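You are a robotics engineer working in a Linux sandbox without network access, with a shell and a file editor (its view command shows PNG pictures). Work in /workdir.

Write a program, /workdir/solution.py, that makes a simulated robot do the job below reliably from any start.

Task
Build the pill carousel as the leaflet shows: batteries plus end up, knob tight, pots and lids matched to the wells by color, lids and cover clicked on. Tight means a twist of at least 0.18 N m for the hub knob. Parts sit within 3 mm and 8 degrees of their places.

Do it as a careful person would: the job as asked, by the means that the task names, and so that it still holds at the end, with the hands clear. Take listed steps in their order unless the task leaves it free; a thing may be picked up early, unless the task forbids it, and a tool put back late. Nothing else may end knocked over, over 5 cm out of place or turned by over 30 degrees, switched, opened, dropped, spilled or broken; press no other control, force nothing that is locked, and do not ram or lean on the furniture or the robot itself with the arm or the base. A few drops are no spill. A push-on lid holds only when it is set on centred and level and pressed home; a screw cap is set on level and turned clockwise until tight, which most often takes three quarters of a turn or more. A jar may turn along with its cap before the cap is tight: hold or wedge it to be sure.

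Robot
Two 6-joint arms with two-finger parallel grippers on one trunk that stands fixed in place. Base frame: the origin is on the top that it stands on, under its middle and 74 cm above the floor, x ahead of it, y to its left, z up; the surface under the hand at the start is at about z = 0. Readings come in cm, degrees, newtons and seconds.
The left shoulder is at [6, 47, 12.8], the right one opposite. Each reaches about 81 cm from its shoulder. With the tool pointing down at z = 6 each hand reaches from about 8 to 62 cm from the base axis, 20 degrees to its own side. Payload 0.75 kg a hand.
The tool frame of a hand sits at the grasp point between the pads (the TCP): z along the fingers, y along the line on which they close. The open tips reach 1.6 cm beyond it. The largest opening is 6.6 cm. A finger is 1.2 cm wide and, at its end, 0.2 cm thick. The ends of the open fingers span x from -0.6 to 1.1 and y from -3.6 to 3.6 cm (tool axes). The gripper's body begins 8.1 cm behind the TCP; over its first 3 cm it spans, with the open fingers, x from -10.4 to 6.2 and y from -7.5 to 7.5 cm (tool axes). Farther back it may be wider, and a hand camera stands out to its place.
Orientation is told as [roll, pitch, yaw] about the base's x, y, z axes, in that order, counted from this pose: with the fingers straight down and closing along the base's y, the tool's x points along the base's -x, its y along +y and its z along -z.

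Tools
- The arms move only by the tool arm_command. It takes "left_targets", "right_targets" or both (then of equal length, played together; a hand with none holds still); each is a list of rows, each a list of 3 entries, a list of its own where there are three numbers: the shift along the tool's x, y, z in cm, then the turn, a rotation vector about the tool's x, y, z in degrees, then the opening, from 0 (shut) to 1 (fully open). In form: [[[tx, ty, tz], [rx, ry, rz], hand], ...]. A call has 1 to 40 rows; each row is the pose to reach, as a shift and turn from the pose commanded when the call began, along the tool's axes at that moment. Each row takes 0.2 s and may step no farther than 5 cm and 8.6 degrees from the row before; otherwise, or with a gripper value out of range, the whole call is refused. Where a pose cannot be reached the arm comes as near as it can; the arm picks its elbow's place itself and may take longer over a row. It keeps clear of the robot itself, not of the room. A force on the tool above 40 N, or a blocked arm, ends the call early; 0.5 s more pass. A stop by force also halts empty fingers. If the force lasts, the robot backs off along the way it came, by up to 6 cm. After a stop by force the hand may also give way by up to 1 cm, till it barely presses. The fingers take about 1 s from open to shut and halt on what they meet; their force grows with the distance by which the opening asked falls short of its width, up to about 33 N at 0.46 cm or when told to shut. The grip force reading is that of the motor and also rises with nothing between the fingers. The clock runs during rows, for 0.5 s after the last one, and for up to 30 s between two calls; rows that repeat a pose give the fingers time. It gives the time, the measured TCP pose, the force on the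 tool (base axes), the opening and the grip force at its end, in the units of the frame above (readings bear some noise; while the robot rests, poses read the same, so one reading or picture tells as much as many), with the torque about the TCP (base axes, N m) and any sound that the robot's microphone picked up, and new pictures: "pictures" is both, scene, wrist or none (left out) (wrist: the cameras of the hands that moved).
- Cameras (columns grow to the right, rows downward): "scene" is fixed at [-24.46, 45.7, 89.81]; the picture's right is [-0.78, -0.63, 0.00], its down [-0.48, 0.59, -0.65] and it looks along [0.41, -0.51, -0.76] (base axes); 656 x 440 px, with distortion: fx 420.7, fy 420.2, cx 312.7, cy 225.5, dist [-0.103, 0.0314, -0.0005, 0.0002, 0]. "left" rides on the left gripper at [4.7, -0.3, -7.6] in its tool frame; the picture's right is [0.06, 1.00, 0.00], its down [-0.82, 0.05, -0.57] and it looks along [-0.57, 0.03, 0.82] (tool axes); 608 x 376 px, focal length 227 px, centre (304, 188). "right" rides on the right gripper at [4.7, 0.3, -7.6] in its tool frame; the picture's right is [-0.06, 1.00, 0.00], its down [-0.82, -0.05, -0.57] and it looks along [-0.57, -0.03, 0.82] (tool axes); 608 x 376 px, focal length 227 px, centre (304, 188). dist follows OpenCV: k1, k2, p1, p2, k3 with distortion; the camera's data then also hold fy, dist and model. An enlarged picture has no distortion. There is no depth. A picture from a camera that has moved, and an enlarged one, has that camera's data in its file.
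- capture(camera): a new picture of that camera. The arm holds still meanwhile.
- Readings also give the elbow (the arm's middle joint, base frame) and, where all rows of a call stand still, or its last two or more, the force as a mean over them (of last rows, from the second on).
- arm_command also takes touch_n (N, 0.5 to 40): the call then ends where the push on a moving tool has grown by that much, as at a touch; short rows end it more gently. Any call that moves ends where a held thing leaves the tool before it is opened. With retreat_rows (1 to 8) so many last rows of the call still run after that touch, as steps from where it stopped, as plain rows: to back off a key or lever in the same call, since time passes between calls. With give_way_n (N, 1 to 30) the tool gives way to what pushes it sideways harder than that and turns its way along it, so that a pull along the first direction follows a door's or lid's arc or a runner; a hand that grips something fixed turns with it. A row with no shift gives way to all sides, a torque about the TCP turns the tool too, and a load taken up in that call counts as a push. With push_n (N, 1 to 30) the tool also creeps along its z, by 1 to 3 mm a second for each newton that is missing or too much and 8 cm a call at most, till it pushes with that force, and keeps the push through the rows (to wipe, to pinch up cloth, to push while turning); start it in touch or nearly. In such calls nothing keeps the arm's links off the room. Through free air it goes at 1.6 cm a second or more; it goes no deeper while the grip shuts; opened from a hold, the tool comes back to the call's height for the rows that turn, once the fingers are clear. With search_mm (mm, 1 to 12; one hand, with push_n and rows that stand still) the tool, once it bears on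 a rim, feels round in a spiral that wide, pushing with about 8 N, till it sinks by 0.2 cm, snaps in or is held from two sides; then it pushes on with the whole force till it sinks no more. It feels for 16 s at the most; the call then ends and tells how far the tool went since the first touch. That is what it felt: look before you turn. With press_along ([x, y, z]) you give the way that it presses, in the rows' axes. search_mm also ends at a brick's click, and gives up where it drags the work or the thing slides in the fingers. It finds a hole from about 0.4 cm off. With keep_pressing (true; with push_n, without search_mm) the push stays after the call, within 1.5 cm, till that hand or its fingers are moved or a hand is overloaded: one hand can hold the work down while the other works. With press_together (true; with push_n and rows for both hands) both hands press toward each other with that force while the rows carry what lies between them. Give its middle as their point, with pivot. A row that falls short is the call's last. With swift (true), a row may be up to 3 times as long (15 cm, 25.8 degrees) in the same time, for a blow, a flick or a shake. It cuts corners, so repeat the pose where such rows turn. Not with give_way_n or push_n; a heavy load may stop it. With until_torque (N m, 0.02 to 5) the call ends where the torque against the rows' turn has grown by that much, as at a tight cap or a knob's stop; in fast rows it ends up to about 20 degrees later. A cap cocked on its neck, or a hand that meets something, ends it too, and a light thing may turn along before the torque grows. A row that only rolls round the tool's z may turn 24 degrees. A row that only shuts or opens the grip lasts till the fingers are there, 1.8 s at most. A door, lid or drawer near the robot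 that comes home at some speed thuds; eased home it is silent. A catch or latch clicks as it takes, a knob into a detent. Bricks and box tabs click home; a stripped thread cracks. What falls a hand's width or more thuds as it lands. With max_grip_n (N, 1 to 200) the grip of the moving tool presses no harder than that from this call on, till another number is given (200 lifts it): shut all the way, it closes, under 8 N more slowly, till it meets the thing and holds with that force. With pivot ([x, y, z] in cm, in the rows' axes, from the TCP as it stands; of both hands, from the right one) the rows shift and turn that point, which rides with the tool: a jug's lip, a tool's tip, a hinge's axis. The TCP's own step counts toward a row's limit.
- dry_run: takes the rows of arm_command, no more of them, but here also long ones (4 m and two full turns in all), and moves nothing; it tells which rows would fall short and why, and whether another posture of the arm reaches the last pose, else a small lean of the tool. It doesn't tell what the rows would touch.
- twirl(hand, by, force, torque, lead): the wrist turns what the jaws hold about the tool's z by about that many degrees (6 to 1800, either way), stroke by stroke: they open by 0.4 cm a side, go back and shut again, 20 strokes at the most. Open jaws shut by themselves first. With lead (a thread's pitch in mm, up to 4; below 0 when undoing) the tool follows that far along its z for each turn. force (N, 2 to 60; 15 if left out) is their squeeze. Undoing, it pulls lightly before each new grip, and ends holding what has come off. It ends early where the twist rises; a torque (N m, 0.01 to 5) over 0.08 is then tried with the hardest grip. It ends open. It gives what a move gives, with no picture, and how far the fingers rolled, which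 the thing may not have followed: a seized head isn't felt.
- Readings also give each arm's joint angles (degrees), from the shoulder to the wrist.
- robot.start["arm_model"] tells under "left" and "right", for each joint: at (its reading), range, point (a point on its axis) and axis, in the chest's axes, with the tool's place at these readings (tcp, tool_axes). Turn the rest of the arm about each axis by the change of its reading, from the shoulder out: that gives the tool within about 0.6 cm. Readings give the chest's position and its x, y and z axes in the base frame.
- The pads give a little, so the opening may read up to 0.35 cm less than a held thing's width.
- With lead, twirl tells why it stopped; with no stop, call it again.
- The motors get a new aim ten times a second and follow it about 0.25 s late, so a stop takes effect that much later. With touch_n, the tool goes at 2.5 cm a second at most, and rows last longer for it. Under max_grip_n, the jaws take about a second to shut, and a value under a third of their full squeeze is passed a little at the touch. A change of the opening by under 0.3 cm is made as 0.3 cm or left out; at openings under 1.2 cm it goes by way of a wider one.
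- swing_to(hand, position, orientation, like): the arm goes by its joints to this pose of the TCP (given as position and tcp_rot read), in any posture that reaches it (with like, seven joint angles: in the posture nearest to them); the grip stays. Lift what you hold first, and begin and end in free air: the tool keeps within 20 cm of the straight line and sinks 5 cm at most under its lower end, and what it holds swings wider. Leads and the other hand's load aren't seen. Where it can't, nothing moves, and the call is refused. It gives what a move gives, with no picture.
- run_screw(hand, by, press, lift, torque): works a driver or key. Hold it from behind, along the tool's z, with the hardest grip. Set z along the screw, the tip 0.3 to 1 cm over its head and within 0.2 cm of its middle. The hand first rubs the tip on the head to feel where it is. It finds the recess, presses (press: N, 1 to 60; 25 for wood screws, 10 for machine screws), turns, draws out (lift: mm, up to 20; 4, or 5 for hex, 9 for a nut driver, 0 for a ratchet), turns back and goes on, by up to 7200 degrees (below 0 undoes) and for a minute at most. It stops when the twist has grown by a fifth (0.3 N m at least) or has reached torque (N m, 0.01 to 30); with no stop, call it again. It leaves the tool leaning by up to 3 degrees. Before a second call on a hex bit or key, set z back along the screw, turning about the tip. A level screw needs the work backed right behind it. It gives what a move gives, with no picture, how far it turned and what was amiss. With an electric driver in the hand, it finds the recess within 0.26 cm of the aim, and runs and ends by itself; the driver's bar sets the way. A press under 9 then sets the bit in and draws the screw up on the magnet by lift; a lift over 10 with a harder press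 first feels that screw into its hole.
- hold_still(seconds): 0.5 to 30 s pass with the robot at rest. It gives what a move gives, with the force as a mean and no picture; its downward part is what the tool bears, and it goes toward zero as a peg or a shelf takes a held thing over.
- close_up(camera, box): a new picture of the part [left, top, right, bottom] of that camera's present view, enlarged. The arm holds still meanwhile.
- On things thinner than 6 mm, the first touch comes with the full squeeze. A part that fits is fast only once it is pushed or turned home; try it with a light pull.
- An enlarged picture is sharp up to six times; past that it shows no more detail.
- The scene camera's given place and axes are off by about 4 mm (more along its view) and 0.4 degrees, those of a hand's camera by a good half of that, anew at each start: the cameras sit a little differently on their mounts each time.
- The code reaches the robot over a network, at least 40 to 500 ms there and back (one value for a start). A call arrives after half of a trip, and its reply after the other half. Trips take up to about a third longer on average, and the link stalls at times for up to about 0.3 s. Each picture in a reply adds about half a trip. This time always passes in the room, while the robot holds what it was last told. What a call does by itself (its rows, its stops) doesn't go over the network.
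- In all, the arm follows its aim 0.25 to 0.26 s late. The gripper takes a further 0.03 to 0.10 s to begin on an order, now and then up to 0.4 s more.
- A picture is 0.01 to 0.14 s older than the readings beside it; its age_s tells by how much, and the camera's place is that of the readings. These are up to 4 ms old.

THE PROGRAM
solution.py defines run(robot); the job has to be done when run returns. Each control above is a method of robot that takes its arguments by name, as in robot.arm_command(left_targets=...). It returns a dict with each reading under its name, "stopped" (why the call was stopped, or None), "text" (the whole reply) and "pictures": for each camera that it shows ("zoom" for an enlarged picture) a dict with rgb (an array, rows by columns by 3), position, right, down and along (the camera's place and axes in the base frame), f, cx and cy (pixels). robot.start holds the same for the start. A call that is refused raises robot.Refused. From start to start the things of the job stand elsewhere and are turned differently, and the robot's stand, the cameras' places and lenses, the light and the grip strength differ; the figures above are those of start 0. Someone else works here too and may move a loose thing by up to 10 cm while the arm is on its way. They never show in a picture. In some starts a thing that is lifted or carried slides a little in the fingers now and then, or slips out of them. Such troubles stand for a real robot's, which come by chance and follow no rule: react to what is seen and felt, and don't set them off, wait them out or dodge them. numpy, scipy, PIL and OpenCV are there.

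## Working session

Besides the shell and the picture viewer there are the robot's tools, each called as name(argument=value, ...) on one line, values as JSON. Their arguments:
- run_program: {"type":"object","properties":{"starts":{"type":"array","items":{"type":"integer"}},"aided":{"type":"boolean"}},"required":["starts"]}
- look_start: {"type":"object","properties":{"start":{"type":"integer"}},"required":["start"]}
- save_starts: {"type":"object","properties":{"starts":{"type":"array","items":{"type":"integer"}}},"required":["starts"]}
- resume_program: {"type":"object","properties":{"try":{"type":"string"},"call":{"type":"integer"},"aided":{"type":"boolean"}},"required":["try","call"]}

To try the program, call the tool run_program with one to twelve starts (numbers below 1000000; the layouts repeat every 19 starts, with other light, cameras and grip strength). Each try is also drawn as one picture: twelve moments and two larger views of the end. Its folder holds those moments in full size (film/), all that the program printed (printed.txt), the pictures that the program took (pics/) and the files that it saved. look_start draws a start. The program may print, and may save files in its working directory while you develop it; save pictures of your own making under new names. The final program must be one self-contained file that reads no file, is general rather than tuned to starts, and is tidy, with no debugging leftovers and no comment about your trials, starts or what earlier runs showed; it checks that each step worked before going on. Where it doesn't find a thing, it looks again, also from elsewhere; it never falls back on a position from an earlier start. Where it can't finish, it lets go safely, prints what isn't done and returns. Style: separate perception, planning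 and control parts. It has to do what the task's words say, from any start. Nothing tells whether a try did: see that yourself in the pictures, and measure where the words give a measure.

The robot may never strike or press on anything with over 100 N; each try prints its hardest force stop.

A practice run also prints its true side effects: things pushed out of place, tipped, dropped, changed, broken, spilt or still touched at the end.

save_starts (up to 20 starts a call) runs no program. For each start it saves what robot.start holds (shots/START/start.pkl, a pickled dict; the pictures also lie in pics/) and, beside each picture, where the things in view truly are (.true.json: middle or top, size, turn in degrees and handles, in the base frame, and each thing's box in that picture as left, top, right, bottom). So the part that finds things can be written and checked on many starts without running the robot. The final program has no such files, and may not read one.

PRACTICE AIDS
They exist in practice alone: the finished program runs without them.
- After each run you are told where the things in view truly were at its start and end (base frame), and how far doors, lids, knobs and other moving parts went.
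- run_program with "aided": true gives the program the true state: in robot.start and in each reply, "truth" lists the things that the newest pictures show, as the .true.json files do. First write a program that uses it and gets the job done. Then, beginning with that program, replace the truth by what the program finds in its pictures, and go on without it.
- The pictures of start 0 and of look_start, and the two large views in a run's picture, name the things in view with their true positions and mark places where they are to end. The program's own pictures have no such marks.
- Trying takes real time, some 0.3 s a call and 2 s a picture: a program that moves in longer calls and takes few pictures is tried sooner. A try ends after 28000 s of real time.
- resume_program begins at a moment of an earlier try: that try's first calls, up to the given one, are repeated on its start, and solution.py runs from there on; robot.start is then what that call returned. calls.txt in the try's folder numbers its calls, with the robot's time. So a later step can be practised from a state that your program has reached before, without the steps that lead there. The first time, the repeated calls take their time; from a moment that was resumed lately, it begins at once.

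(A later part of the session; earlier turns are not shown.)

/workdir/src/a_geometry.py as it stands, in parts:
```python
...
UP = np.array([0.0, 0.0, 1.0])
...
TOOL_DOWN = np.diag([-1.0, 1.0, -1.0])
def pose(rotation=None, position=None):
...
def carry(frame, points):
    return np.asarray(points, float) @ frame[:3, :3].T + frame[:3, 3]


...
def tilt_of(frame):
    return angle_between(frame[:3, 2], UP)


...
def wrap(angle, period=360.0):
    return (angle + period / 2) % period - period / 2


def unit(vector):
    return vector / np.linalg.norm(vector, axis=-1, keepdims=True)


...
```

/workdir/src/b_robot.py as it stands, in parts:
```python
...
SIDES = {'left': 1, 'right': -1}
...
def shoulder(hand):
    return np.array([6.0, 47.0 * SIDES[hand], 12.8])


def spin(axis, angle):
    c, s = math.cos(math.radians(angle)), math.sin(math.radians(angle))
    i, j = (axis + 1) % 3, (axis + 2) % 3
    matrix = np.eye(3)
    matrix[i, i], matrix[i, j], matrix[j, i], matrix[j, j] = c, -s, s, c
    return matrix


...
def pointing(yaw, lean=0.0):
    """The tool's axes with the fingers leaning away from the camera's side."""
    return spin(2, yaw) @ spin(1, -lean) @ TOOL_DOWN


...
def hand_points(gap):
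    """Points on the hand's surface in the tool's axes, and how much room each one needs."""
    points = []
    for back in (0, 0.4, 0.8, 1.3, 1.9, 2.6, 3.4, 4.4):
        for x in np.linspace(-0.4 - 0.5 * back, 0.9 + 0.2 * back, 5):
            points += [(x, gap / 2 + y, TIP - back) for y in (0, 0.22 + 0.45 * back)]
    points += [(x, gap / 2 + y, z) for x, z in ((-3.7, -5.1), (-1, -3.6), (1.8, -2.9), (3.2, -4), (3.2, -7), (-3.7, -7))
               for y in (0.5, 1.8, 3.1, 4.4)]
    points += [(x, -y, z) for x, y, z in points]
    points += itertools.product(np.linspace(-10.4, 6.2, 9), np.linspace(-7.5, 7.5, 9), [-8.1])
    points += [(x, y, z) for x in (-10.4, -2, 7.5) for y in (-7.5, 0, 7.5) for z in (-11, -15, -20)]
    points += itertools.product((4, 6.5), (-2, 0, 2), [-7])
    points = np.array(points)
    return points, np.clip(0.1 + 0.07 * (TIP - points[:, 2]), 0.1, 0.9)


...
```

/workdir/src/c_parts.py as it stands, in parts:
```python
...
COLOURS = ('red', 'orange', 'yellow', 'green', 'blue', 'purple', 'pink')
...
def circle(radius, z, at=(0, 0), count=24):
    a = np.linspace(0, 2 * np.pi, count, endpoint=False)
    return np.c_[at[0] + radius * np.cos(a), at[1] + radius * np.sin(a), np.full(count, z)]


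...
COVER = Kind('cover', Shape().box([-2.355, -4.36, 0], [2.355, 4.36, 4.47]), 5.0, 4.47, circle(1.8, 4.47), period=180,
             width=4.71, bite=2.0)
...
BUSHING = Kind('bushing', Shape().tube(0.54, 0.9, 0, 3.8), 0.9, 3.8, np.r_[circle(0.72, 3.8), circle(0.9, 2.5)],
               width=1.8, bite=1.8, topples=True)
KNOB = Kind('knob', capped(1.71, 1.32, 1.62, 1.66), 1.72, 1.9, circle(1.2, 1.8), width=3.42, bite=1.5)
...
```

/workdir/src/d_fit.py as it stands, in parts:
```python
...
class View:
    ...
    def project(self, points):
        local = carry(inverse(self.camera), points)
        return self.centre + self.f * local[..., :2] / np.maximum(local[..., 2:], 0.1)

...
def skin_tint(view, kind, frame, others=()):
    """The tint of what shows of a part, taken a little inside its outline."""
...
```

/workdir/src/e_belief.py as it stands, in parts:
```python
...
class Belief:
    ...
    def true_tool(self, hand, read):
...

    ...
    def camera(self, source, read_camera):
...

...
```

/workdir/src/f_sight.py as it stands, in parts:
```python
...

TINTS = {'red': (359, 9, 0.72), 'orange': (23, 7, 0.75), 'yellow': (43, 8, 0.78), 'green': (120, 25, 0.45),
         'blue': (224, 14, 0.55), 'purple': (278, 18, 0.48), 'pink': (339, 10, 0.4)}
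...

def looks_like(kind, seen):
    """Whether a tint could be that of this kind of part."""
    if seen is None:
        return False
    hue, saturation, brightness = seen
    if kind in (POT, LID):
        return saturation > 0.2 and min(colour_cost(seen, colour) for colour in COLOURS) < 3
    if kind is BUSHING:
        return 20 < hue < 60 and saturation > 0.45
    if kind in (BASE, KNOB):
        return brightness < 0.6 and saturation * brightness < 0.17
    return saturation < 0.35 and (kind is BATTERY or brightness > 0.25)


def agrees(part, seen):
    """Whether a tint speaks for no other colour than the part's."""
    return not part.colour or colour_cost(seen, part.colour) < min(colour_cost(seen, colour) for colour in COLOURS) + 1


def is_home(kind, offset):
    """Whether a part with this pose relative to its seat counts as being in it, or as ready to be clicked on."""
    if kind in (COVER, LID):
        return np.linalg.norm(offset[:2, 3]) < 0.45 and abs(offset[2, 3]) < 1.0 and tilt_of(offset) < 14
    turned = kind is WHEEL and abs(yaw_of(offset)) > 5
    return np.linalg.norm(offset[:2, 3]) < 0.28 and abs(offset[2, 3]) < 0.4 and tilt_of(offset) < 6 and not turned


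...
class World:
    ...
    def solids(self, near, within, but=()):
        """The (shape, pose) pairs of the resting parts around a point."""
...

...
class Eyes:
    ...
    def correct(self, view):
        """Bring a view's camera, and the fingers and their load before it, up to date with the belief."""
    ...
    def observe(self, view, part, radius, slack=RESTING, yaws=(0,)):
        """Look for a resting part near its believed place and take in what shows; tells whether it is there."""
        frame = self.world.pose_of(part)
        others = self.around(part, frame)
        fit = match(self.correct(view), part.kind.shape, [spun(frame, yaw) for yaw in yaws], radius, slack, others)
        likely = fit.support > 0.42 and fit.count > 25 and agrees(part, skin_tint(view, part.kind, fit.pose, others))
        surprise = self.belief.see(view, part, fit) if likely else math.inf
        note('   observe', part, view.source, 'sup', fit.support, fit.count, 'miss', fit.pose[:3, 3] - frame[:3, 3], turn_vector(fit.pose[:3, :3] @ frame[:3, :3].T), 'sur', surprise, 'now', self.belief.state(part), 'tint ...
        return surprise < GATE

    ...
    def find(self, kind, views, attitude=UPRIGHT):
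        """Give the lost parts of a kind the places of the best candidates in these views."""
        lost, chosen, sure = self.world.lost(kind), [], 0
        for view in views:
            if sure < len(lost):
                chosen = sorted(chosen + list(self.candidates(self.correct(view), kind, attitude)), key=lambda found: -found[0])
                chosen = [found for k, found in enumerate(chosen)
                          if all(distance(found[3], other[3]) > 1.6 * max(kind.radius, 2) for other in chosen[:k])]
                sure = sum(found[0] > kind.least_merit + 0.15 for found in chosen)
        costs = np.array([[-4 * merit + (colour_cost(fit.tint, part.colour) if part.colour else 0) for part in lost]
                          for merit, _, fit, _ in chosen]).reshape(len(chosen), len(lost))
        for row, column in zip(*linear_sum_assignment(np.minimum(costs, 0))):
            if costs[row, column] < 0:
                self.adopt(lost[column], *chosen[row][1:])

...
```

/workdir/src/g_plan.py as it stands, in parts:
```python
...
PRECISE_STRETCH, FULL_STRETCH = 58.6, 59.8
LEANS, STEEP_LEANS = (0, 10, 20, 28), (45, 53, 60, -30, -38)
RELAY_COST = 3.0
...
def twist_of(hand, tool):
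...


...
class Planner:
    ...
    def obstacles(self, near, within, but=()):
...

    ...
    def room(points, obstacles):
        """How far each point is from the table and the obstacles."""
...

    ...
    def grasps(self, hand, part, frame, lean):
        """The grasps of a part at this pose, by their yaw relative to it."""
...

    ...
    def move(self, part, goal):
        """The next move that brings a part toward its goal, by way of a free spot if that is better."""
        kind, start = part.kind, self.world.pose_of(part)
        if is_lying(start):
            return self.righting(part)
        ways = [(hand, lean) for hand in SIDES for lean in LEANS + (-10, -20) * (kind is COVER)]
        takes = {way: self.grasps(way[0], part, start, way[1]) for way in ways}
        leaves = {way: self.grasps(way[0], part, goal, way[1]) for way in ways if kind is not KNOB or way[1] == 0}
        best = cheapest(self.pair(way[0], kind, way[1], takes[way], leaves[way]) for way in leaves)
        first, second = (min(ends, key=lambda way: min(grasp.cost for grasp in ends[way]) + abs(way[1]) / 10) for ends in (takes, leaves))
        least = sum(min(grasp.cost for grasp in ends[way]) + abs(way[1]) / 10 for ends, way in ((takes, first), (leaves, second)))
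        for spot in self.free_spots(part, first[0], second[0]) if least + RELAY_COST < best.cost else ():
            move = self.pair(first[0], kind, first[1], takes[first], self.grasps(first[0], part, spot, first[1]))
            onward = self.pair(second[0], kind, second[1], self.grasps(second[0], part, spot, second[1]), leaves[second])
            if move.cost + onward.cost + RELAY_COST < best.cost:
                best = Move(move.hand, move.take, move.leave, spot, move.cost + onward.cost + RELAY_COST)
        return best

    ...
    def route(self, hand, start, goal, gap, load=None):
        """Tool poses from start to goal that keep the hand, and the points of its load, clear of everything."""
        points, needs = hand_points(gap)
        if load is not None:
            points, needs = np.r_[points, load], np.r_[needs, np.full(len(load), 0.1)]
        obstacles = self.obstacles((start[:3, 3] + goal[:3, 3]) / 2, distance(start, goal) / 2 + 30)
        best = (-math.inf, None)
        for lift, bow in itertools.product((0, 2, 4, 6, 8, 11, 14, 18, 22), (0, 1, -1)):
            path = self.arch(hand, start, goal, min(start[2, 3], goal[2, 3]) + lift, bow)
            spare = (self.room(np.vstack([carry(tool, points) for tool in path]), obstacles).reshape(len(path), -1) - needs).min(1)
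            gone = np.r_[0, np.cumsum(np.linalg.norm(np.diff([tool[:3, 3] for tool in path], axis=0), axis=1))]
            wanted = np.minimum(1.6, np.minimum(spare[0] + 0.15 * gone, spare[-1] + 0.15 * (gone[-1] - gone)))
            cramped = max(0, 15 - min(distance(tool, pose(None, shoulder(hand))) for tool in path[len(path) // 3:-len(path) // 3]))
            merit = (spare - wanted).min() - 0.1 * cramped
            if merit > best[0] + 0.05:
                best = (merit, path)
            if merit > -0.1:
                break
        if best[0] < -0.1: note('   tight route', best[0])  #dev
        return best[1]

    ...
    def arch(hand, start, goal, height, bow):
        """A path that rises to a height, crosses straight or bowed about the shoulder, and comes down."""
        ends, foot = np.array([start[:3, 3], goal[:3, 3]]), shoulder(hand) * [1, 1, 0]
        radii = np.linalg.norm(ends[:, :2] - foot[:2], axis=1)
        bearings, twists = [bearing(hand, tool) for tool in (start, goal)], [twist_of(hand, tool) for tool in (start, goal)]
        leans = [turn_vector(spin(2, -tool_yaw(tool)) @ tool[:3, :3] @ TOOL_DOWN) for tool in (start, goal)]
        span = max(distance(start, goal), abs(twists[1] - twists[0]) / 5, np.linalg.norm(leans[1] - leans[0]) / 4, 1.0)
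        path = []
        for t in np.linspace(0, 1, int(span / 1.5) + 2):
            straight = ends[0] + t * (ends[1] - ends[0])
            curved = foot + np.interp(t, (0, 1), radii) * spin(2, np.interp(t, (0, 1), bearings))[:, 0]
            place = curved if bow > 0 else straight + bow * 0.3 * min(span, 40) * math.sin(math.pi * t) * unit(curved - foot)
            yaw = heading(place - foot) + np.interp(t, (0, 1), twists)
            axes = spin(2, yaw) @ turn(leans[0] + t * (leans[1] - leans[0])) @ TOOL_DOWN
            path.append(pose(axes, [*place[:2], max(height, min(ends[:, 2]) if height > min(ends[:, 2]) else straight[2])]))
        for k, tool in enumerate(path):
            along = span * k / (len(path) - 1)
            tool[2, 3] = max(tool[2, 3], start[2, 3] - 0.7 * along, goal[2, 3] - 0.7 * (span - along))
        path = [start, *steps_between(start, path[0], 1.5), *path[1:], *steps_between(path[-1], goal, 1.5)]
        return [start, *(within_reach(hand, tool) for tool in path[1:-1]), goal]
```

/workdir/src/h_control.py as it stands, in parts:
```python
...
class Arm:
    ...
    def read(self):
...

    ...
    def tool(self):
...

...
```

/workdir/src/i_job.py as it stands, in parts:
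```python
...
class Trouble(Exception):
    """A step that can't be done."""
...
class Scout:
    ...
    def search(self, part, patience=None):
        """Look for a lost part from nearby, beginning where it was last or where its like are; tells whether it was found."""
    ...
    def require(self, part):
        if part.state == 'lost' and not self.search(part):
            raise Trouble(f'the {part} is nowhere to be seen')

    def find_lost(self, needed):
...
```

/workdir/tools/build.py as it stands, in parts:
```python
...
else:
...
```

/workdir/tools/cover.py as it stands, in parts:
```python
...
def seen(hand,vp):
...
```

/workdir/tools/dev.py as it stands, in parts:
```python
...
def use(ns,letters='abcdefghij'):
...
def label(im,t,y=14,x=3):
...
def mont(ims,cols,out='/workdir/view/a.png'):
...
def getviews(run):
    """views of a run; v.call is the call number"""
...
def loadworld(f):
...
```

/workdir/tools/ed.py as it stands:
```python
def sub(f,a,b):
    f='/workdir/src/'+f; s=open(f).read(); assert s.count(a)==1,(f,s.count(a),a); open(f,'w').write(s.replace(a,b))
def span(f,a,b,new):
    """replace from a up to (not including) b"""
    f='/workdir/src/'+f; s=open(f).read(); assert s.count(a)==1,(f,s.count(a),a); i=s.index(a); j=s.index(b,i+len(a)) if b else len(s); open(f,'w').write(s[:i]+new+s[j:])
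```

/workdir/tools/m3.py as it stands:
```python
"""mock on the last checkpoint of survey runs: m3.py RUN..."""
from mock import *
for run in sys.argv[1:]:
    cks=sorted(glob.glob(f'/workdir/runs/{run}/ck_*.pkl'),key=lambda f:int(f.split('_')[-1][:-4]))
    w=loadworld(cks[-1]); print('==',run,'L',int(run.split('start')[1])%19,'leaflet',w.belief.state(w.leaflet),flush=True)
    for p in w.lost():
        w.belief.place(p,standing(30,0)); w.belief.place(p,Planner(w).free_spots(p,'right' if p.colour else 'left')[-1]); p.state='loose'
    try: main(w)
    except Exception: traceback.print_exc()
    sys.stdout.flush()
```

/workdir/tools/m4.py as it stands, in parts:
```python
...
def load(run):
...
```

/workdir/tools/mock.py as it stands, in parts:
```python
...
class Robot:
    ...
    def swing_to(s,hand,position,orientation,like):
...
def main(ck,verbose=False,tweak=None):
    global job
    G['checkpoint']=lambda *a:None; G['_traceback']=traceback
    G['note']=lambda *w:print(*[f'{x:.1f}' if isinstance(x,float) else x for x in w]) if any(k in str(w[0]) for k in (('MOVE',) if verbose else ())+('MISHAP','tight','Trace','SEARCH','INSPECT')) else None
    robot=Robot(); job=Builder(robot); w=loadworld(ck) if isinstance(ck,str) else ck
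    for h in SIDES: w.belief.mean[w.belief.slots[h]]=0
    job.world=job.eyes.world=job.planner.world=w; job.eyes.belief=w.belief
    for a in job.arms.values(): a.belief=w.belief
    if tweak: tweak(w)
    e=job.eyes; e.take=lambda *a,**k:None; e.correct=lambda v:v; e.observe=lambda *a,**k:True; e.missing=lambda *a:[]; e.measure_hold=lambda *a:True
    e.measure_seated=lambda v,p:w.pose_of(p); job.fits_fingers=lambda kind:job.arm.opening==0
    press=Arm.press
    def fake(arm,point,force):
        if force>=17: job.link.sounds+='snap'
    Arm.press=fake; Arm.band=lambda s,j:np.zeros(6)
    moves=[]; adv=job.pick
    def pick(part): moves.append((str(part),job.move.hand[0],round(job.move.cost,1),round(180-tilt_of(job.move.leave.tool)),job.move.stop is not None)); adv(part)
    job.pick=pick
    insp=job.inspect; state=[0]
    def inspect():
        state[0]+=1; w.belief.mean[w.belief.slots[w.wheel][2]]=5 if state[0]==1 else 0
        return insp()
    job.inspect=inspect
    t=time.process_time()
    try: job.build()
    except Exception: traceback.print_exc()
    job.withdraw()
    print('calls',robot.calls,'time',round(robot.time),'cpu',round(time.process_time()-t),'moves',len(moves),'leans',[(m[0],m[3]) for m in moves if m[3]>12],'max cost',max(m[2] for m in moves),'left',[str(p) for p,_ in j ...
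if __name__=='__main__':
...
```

```bash
cd /workdir/tools && python - <<'E'
from ed import *
span('f_sight.py',"TINTS = {'red'","def looks_like","""HUES = {'red': (1, 5), 'orange': (22, 5), 'yellow': (45, 6), 'green': (124, 22), 'blue': (222, 10), 'purple': (272, 15),
        'pink': (335, 9)}


def colour_cost(seen, colour):
    hue, spread = HUES[colour]
    return 2.0 if seen is None else min(abs(wrap(seen[0] - hue)) / spread, 4.0)


def discord(part, tints):
    \"\"\"How much more these tints speak for another colour than for the part's.\"\"\"
    tints = [seen for seen in tints if seen is not None]
    if not part.colour or not tints:
        return 0.0
    costs = {colour: np.mean([colour_cost(seen, colour) for seen in tints]) for colour in COLOURS}
    return costs[part.colour] - min(costs.values())


""")
span('f_sight.py',"def agrees(part, seen):","def is_home","")
sub('f_sight.py',"saturation > 0.2 and min(","saturation > 0.15 and min(")
sub('f_sight.py',"return 20 < hue < 60 and saturation > 0.45","return 20 < hue < 60 and saturation > 0.52")
sub('f_sight.py',"and agrees(part, skin_tint(view, part.kind, fit.pose, others))","and discord(part, [skin_tint(view, part.kind, fit.pose, others)]) < 1.5")
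sub('f_sight.py',"""        costs = np.array([[-4 * merit + (colour_cost(fit.tint, part.colour) if part.colour else 0) for part in lost]
                          for merit, _, fit, _ in chosen]).reshape(len(chosen), len(lost))
""","""        costs = np.zeros((len(chosen), len(lost)))
        for row, (merit, _, fit, _) in enumerate(chosen):
            others = self.world.solids(fit.pose[:3, 3], 8)
            tints = [fit.tint, *(skin_tint(self.correct(view), kind, fit.pose, others) for view in views)]
            costs[row] = [discord(part, tints) - 2 * merit for part in lost]
""")
sub('c_parts.py',"width=1.8, bite=1.8, topples=True)","width=1.8, bite=1.8, least_merit=0.5, topples=True)")
sub('i_job.py',"""        if part.state == 'lost' and not self.search(part):
            raise Trouble(f'the {part} is nowhere to be seen')
""","""        \"\"\"Find a lost part; if it doesn't show nearby, it may have been taken for one of its like.\"\"\"
        if part.state == 'lost' and not self.search(part, 6):
            for other in self.world.parts:
                if other.kind is part.kind and other.state == 'loose':
                    other.state = 'lost'
            if not self.search(part):
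                raise Trouble(f'the {part} is nowhere to be seen')
""")
E
python - <<'E'
from dev import *
ims=[]
for r,f,b in (('017_start35','05_399s',None),('017_start35','07_858s',None),('017_start35','03_179s',None),('017_start35','09_1247s',None)):
    im=np.array(Image.open(f'/workdir/runs/{r}/film/{f}.png').convert('RGB')); print(im.shape); ims.append(im)
mont(ims,2)
E
```

```text
(400, 640, 3)
(400, 640, 3)
(400, 640, 3)
(400, 640, 3)
```

View /workdir/view/a.png

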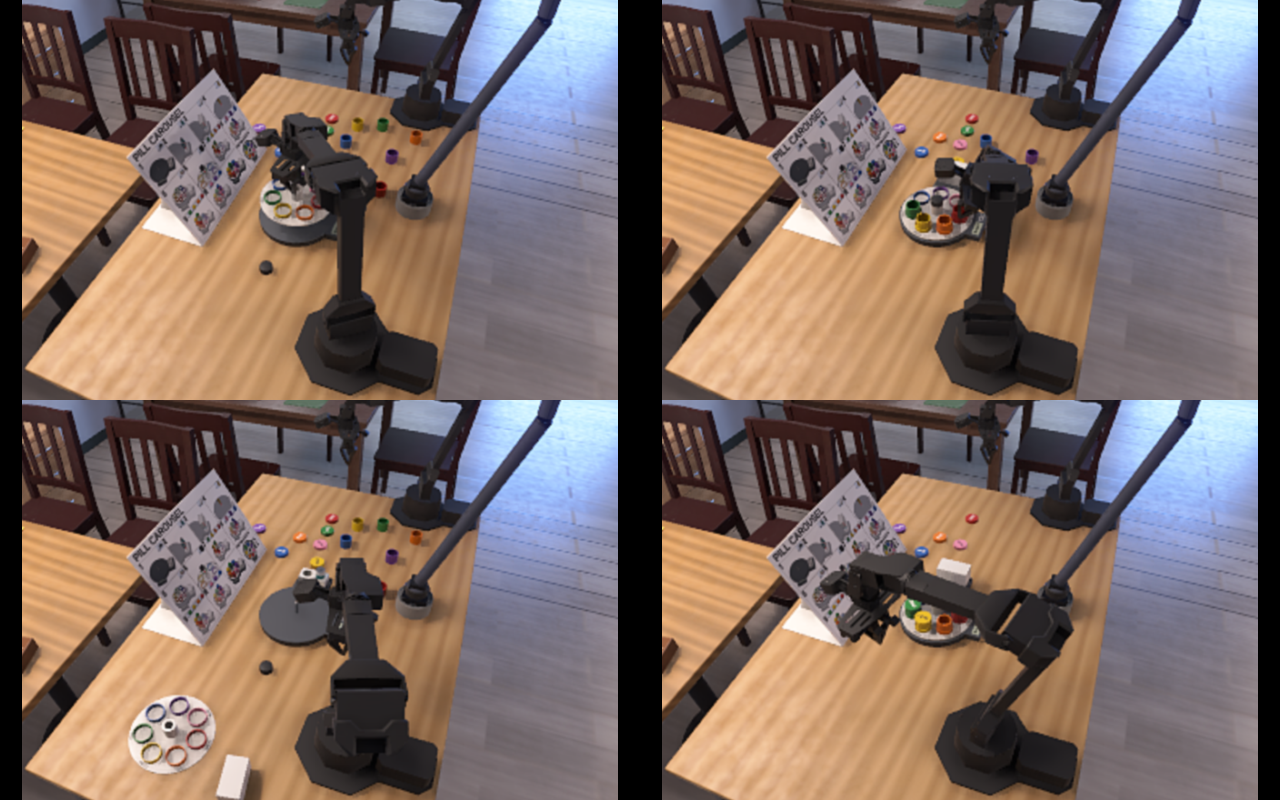

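```bash
cd /workdir && cat > exp/hand.py <<'E'
def _main(robot):
    def to(hand, T):
        return robot.swing_to(hand=hand, position=T[:3, 3].tolist(), orientation=Rotation.from_matrix(T[:3, :3] @ TOOL_DOWN).as_euler('xyz', degrees=True).tolist())
    to('left', pose(pointing(0), [30, 40, 28])); to('right', pose(pointing(0), [30, -40, 28]))
    to('left', pose(pointing(-90, 55), [28, 16, 25]))
    for T in (pose(pointing(90, 90), [28, -6, 29]), pose(pointing(90, 0), [28, -12, 20]), pose(pointing(0, 0), [28, -12, 20]), pose(pointing(-90, 0), [28, -12, 20])):
        to('right', T); robot.close_up(camera='left', box=[154., 40., 454., 260.])
E
python tools/build.py dev exp/hand.py
```

```text
2179 lines
```

run_program(starts=[19])

```text
start 19: the program ran to its end; ended at 15 s after 11 calls; force stops 0; side effects: none; picture: runs/019_start19/film.png
truly, at the start (base frame, cm): carousel base middle [24.3, 0.3, 3.5], turned -89.0 degrees; battery middle [7.4, 32.0, 2.5], turned -8.0 degrees; battery middle [18.6, 44.8, 2.5], turned 54.0 degrees; pill pot middle [4.7, -12.6, 1.7], turned -177.0 degrees; pill pot middle [24.3, -51.5, 1.7], turned 61.0 degrees; pill pot middle [25.1, -35.3, 1.7], turned -51.0 degrees; pill pot middle [16.4, -35.0, 1.7], turned 18.0 degrees; pill pot middle [26.8, -29.0, 1.7], turned -95.0 degrees; pill pot middle [9.3, -21.4, 1.7], turned -71.0 degrees; pill pot middle [19.8, -17.4, 1.7], turned -73.0 degrees; brass bushing middle [6.8, -3.4, 1.9], turned 101.0 degrees; day wheel middle [32.5, 27.1, 1.8], turned -80.0 degrees; pill pot lid middle [35.2, -50.2, 0.6], turned -17.0 degrees; pill pot lid middle [47.2, -27.7, 0.6], turned -124.0 degrees; pill pot lid middle [30.8, -18.9, 0.6], turned -98.0 degrees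; pill pot lid middle [33.9, -35.7, 0.6], turned -82.0 degrees
truly, at the end (base frame, cm): carousel base middle [24.3, 0.3, 3.5], turned -89.0 degrees; battery middle [7.4, 32.0, 2.5], turned -8.0 degrees; battery middle [18.6, 44.8, 2.5], turned 54.0 degrees; pill pot middle [4.7, -12.6, 1.7], turned -177.0 degrees; pill pot middle [24.3, -51.5, 1.7], turned 61.0 degrees; pill pot middle [25.1, -35.3, 1.7], turned -51.0 degrees; pill pot middle [16.4, -35.0, 1.7], turned 18.0 degrees; pill pot middle [26.8, -29.0, 1.7], turned -95.0 degrees; pill pot middle [9.3, -21.4, 1.7], turned -71.0 degrees; pill pot middle [19.8, -17.4, 1.7], turned -73.0 degrees; brass bushing middle [6.8, -3.4, 1.9], turned 101.0 degrees; day wheel middle [32.5, 27.1, 1.8], turned -80.0 degrees; pill pot lid middle [35.2, -50.2, 0.6], turned -17.0 degrees; pill pot lid middle [47.2, -27.7, 0.6], turned -124.0 degrees; pill pot lid middle [30.8, -18.9, 0.6], turned -98.0 degrees; pill pot lid middle [33.9, -35.7, 0.6], turned -82.0 degrees
solution.py:2131: UserWarning: Gimbal lock detected. Setting third angle to zero since it is not possible to uniquely determine all angles.
  _main(_REC)
```

```bash
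cd /workdir/tools && cat > h1.py <<'E'
from dev import *
use(globals())
run='/workdir/runs/019_start19'; V=getviews(run); L=pickle.load(open(run+'/log.pkl','rb')); w=loadworld(sorted(glob.glob('/workdir/runs/018_start19/ck_*'))[-1]); ims=[]
for v in V:
    r=L[v.call-1][2]; T=w.belief.true_tool('right',pose(Rotation.from_euler('xyz',r['right_tcp_rot'],degrees=True).as_matrix()@TOOL_DOWN,r['right_position']))
    v.camera=w.belief.camera('left',v.read_camera); sc=640/v.width
    im=cv2.resize((255*(v.rgb/255)**.55).astype(np.uint8),None,fx=sc,fy=sc,interpolation=cv2.INTER_CUBIC); P=hand_points(6.6)[0]
    for p,(a,b) in zip(P,v.project(carry(T,P))*sc): cv2.circle(im,(int(a),int(b)),2,(0,255,0) if p[2]>-7.5 else (255,0,0) if p[2]>-9 else (0,200,255),-1)
    ims.append(im)
mont(ims,2)
E
python h1.py
```

```text
(no output)
```

View /workdir/view/a.png

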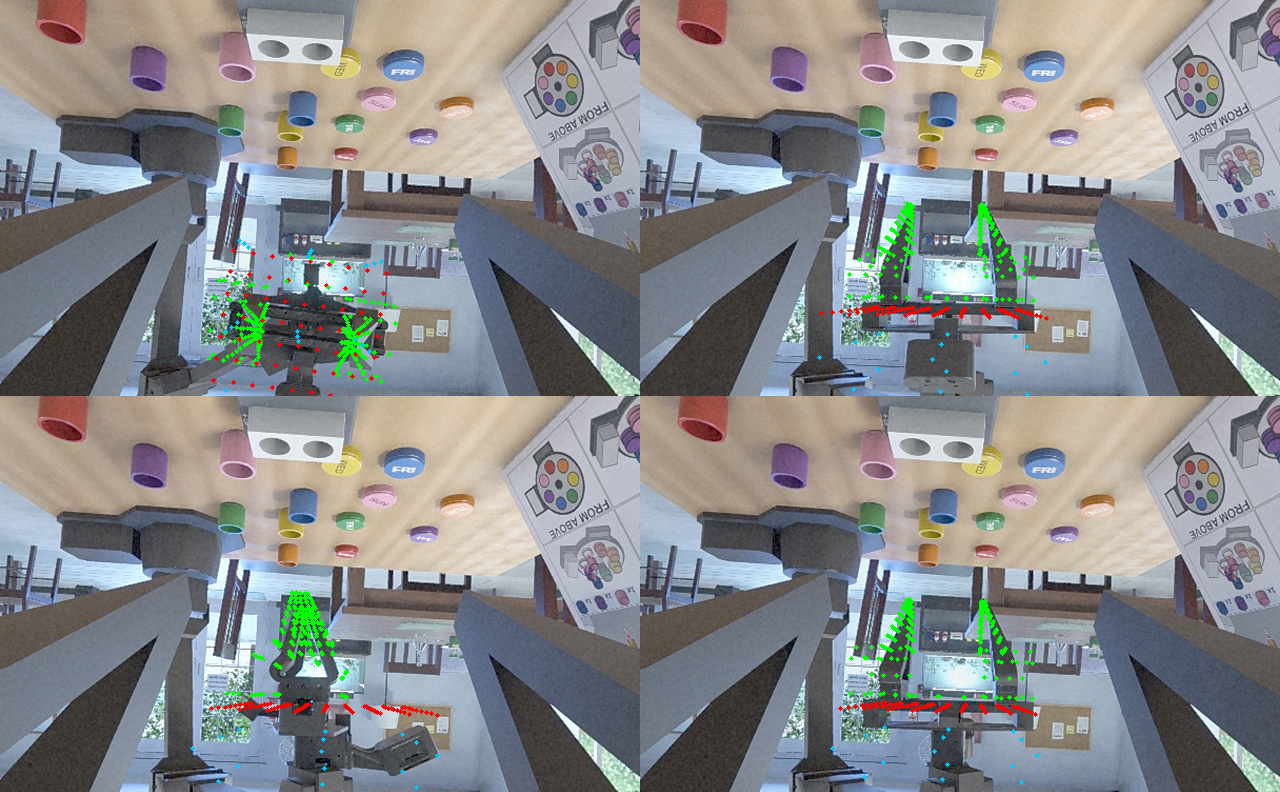

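```bash
cd /workdir/tools && cat > h2.py <<'E'
from dev import *
use(globals())
run='/workdir/runs/019_start19'; V=getviews(run); L=pickle.load(open(run+'/log.pkl','rb')); w=loadworld(sorted(glob.glob('/workdir/runs/018_start19/ck_*'))[-1]); ims=[]
def rect(k,axes,r0,r1,fixed):
    v=V[k]; r=L[v.call-1][2]; T=w.belief.true_tool('right',pose(Rotation.from_euler('xyz',r['right_tcp_rot'],degrees=True).as_matrix()@TOOL_DOWN,r['right_position']))
    v.camera=w.belief.camera('left',v.read_camera); S=20
    a,b=np.meshgrid(np.arange(*r0,1/S),np.arange(*r1,1/S)); P=np.full(a.shape+(3,),float(fixed)); P[...,axes[0]]=a; P[...,axes[1]]=b
    px=v.project(carry(T,P)).astype(np.float32)-.5; im=cv2.remap((255*(v.rgb/255)**.55).astype(np.uint8),px,None,cv2.INTER_CUBIC)
    for x in range(r0[0],r0[1],2):
        for y in range(r1[0],r1[1],2): cv2.circle(im,((x-r0[0])*S,(y-r1[0])*S),2,(255,0,0),-1)
        im=label(im,str(x),12,(x-r0[0])*S)
    for y in range(r1[0],r1[1],2): im=label(im,str(y),(y-r1[0])*S+4,0)
    return im
mont([rect(2,(0,2),(-14,10),(-20,4),0),rect(1,(1,2),(-10,10),(-20,4),-9),rect(0,(0,1),(-14,10),(-10,10),-8.5),rect(3,(1,2),(-10,10),(-20,4),1)],2)
E
python h2.py
```

```text
(no output)
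```

View /workdir/view/a.png

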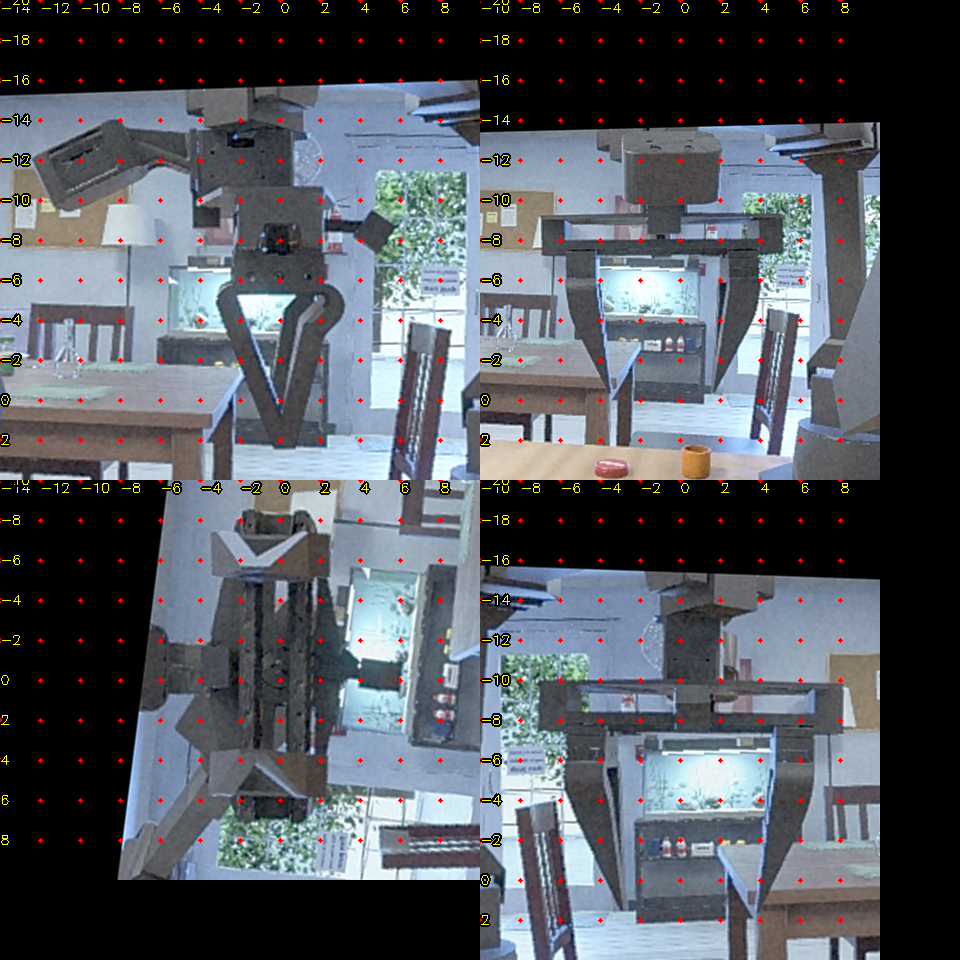

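```bash
cd /workdir/tools && python - <<'E'
from ed import *
span('b_robot.py',"               for y in (0.5, 1.8, 3.1, 4.4)]","    points = np.array(points)","""               for y in (0.5, 1.8, 3.1)]
    points += [(x, -y, z) for x, y, z in points]
    rail = itertools.product((-2.6, 0, 2.6), np.linspace(-7.5, 7.5, 9), (-7.7, -10.2))
    camera = itertools.product((4.5, 6.3), (-1.2, 1.2), (-7.2, -9.5))
    bracket = [(x, y, z) for x, z in ((-4.5, -8.7), (-7, -11), (-9, -10.2), (-10.8, -9.6), (-12.2, -12), (-8.5, -14.2))
               for y in (-2.6, 0, 2.6)]
    wrist = [(*(4.5 * spin(2, angle)[:2, 0]), z) for angle in range(0, 360, 45) for z in (-13.5, -18, -22)]
    points += [*rail, *camera, *bracket, *wrist]
""")
sub('g_plan.py',"LEANS, STEEP_LEANS = (0, 10, 20, 28), (45, 53, 60, -30, -38)","LEANS, STEEP_LEANS = (0, 10, 20, 28, -10, -20), (36, 45, 53, 60, -30, -38)")
sub('g_plan.py',"""        ways = [(hand, lean) for hand in SIDES for lean in LEANS + (-10, -20) * (kind is COVER)]
        takes = {way: self.grasps(way[0], part, start, way[1]) for way in ways}
        leaves = {way: self.grasps(way[0], part, goal, way[1]) for way in ways if kind is not KNOB or way[1] == 0}
""","""        takes = {way: self.grasps(way[0], part, start, way[1]) for way in itertools.product(SIDES, LEANS + (36, -30))}
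        leaves = {way: self.grasps(way[0], part, goal, way[1]) for way in itertools.product(SIDES, (0,) if kind is KNOB else LEANS)}
""")
s=open('mock.py').read()
s=s.replace("if m[3]>12],'max cost',max(m[2] for m in moves)","if m[3]>12],'max cost',max([m[2] for m in moves]+[0])").replace("round(180-tilt_of(job.move.leave.tool))","round(math.degrees(math.asin(job.move.leave.tool[2,0]))*-1)").replace("if m[3]>12]","if m[3]>12 or m[3]<0]")
open('mock.py','w').write(s)
E
export OMP_NUM_THREADS=1 OPENBLAS_NUM_THREADS=1
(python m3.py 018_start{19,20,21,23,26,28} > /tmp/m3a.txt 2>&1 &); timeout 570 python m3.py 018_start{29,31,34,36,37,41} > /tmp/m3b.txt 2>&1; sleep 20; cat /tmp/m3a.txt /tmp/m3b.txt | grep -vE "^  File|^    |Traceback|INSPECT" | cut -c1-330
```

```text
== 018_start19 L 0 leaflet [49.45  1.77 -0.29]
   tight route -0.2
   tight route -0.2
   tight route -0.3
calls 358 time 756 cpu 47 moves 24 leans [('battery', 20), ('bushing', -20), ('orange pot', -10)] max cost 5.4 left []
== 018_start20 L 1 leaflet [53.42  6.54 -0.77]
calls 426 time 915 cpu 62 moves 30 leans [('cover', -10), ('bushing', -10), ('yellow pot', 20)] max cost 4.4 left []
== 018_start21 L 2 leaflet [54.68 -3.22 -1.05]
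   tight route -0.3
calls 337 time 699 cpu 42 moves 22 leans [('green pot', 20), ('blue lid', 20)] max cost 6.3 left []
== 018_start23 L 4 leaflet [53.62  6.74 -0.24]
   tight route -0.1
calls 368 time 776 cpu 59 moves 25 leans [('cover', 20), ('green pot', 20), ('blue lid', 20)] max cost 4.6 left []
== 018_start26 L 7 leaflet [53.42 -2.61 -0.18]
calls 344 time 710 cpu 43 moves 23 leans [('battery', 28), ('battery', 20), ('cover', 20)] max cost 7.6 left []
== 018_start28 L 9 leaflet [55.    6.08  0.9 ]
   tight route -0.2
calls 393 time 829 cpu 65 moves 27 leans [('battery', 20), ('cover', 20), ('red pot', 20), ('blue pot', 20), ('blue lid', 20)] max cost 6.2 left []
== 018_start29 L 10 leaflet [53.94 -1.24  0.9 ]
   tight route -0.2
calls 369 time 778 cpu 45 moves 25 leans [('green pot', 20)] max cost 4.5 left []
== 018_start31 L 12 leaflet [54.26  6.69 -0.32]
calls 393 time 833 cpu 50 moves 27 leans [('battery', 20), ('cover', 20), ('red pot', -10), ('blue pot', 20), ('orange lid', -20), ('blue lid', 20)] max cost 10.4 left []
== 018_start34 L 15 leaflet [54.87 12.21  0.02]
   tight route -0.2
calls 401 time 846 cpu 57 moves 28 leans [('blue pot', 20), ('blue lid', 20)] max cost 5.0 left []
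== 018_start36 L 17 leaflet [54.55  6.16  1.31]
   tight route -2.0
   tight route -1.7
calls 403 time 858 cpu 64 moves 28 leans [('battery', -20), ('cover', 20), ('blue pot', 28)] max cost 5.1 left []
== 018_start37 L 18 leaflet [54.05  1.29  1.76]
   tight route -0.2
   tight route -0.9
calls 314 time 642 cpu 37 moves 20 leans [] max cost 3.5 left []
== 018_start41 L 3 leaflet [55.25  6.59 -0.21]
   tight route -0.2
calls 403 time 858 cpu 66 moves 28 leans [('battery', 20), ('battery', 20), ('cover', 28), ('purple pot', 20), ('blue pot', 28), ('purple lid', 20)] max cost 7.2 left []
```

```bash
cd /workdir/tools && cat > m1.py <<'E'
from m4 import *
route=Planner.route
def r2(s,hand,start,goal,gap,load=None):
    path=route(s,hand,start,goal,gap,load)
    points, needs = hand_points(gap)
    if load is not None: points, needs = np.r_[points, load], np.r_[needs, np.full(len(load), 0.1)]
    obs=s.obstacles(start[:3,3],80)
    sp=np.array([(s.room(carry(t,points),obs)-needs).min() for t in path])
    if sp[2:-2].size and sp[2:-2].min()<0.6:
        k=2+sp[2:-2].argmin(); j=(s.room(carry(path[k],points),obs)-needs).argmin()
        print('  route',hand,start[:3,3],round(180-tilt_of(start)),round(twist_of(hand,start)),goal[:3,3],round(180-tilt_of(goal)),round(twist_of(hand,goal)),'spare',sp[::2].round(1),'pt',points[j],'at',carry(path[k],points[j]))
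    return path
Planner.route=r2
main(load(sys.argv[1]),True)
E
export OMP_NUM_THREADS=1 OPENBLAS_NUM_THREADS=1
(python m1.py 018_start36 > /tmp/a.txt 2>&1 &) ; python m1.py 018_start37 > /tmp/b.txt 2>&1; sleep 35; grep -B2 -A1 -E "route (left|right)" /tmp/a.txt /tmp/b.txt | cut -c1-330
```

```text
/tmp/a.txt-MOVE green pot right cost 3.6 lean 0.0 twist 1.2 5.6 play 0.9 0.9 stop [10.5  7.5]
/tmp/a.txt-   tight route -2.0
/tmp/a.txt:  route right [  6.61 -19.59   3.48] 0 1 [10.5   7.69  5.48] 0 6 spare [-0.1  0.   0.2  0.4  0.6  0.8 -0.  -0.2 -0.4  0.2  1.9] pt [ -2.6   7.5 -10.2] at [ 1.81 -0.56 15.26]
/tmp/a.txt-MOVE green pot left cost 0.3 lean 0.0 twist -5.6 30.8 play 0.9 0.9 stop None
--
/tmp/a.txt-MOVE orange pot right cost 3.8 lean 0.0 twist 5.0 5.6 play 0.9 0.9 stop [10.5  7.5]
/tmp/a.txt-   tight route -1.7
/tmp/a.txt:  route right [  7.43 -30.55   3.48] 0 5 [10.5   7.7   5.48] 0 6 spare [-0.1  2.5  3.9  3.9  3.9  3.9  3.9  2.2  0.5  0.5  0.4 -0.1  0.2  0.5  1.6  2.4] pt [ -2.6   7.5 -10.2] at [ 2.14 -0.09 17.68]
/tmp/a.txt-MOVE orange pot left cost 0.3 lean 0.0 twist -5.6 23.4 play 0.9 0.9 stop None
--
/tmp/b.txt-MOVE cover left cost 0.2 lean 0.0 twist 0.1 -24.7 play 0.9 0.9 stop None
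/tmp/b.txt-MOVE bushing left cost 0.8 lean 0.0 twist -1.5 7.1 play 0.9 0.9 stop None
/tmp/b.txt:  route left [33.5  47.74  3.7 ] 0 -2 [30.63 -2.67 12.3 ] 0 7 spare [-0.1  0.2  0.7  1.2  1.7  2.2  2.7  3.2  3.7  4.2  4.7  5.2  5.7  4.1  4.5  5.   5.5  1.7  1.5] pt [-0.7  0.   3.7] at [33.01 46.23  0.25]
/tmp/b.txt-MOVE wheel left cost 1.2 lean 0.0 twist 8.1 -82.7 play 0.9 0.9 stop None
--
/tmp/b.txt-MOVE blue pot right cost 1.6 lean 0.0 twist 7.1 75.9 play 0.9 0.3 stop None
/tmp/b.txt-MOVE green lid right cost 1.0 lean 0.0 twist -4.5 22.7 play 0.9 0.3 stop None
/tmp/b.txt:  route right [ 32.49 -37.61   2.  ] 0 -5 [32.12 -8.51 10.15] 0 23 spare [-0.1  0.3  1.1  1.9  2.8  3.6  4.4  5.2  6.   3.7  1.5  2. ] pt [2.44 0.17 2.  ] at [ 28.84 -37.29   0.41]
/tmp/b.txt-MOVE yellow lid right cost 0.8 lean 0.0 twist 6.1 -20.5 play 0.9 0.3 stop None
```

```bash
cd /workdir/tools && python - <<'E'
from ed import *
sub('g_plan.py',"itertools.product((0, 2, 4, 6, 8, 11, 14, 18, 22), (0, 1, -1))","itertools.product((0, 2, 4, 6, 8, 11, 14, 18, 22), (0, None, 0.25, -0.25))")
sub('g_plan.py','''"""A path that rises to a height, crosses straight or bowed about the shoulder, and comes down."""''','''"""A path that rises to a height, crosses and comes down; it bulges by `bow` times its length, or curves about the shoulder."""''')
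sub('g_plan.py',"""            place = curved if bow > 0 else straight + bow * 0.3 * min(span, 40) * math.sin(math.pi * t) * unit(curved - foot)
""","""            place = curved if bow is None else straight + bow * math.sin(math.pi * t) * np.cross(UP, ends[1] - ends[0])
""")
E
cd .. && python tools/build.py dev && cd tools && timeout 300 python m1.py 018_start36 2>&1 | grep -E "route|calls|Error" | cut -c1-250
```

```text
2172 lines
calls 403 time 859 cpu 62 moves 28 leans [('battery', -20), ('cover', 20), ('blue pot', 28)] max cost 5.1 left []
```

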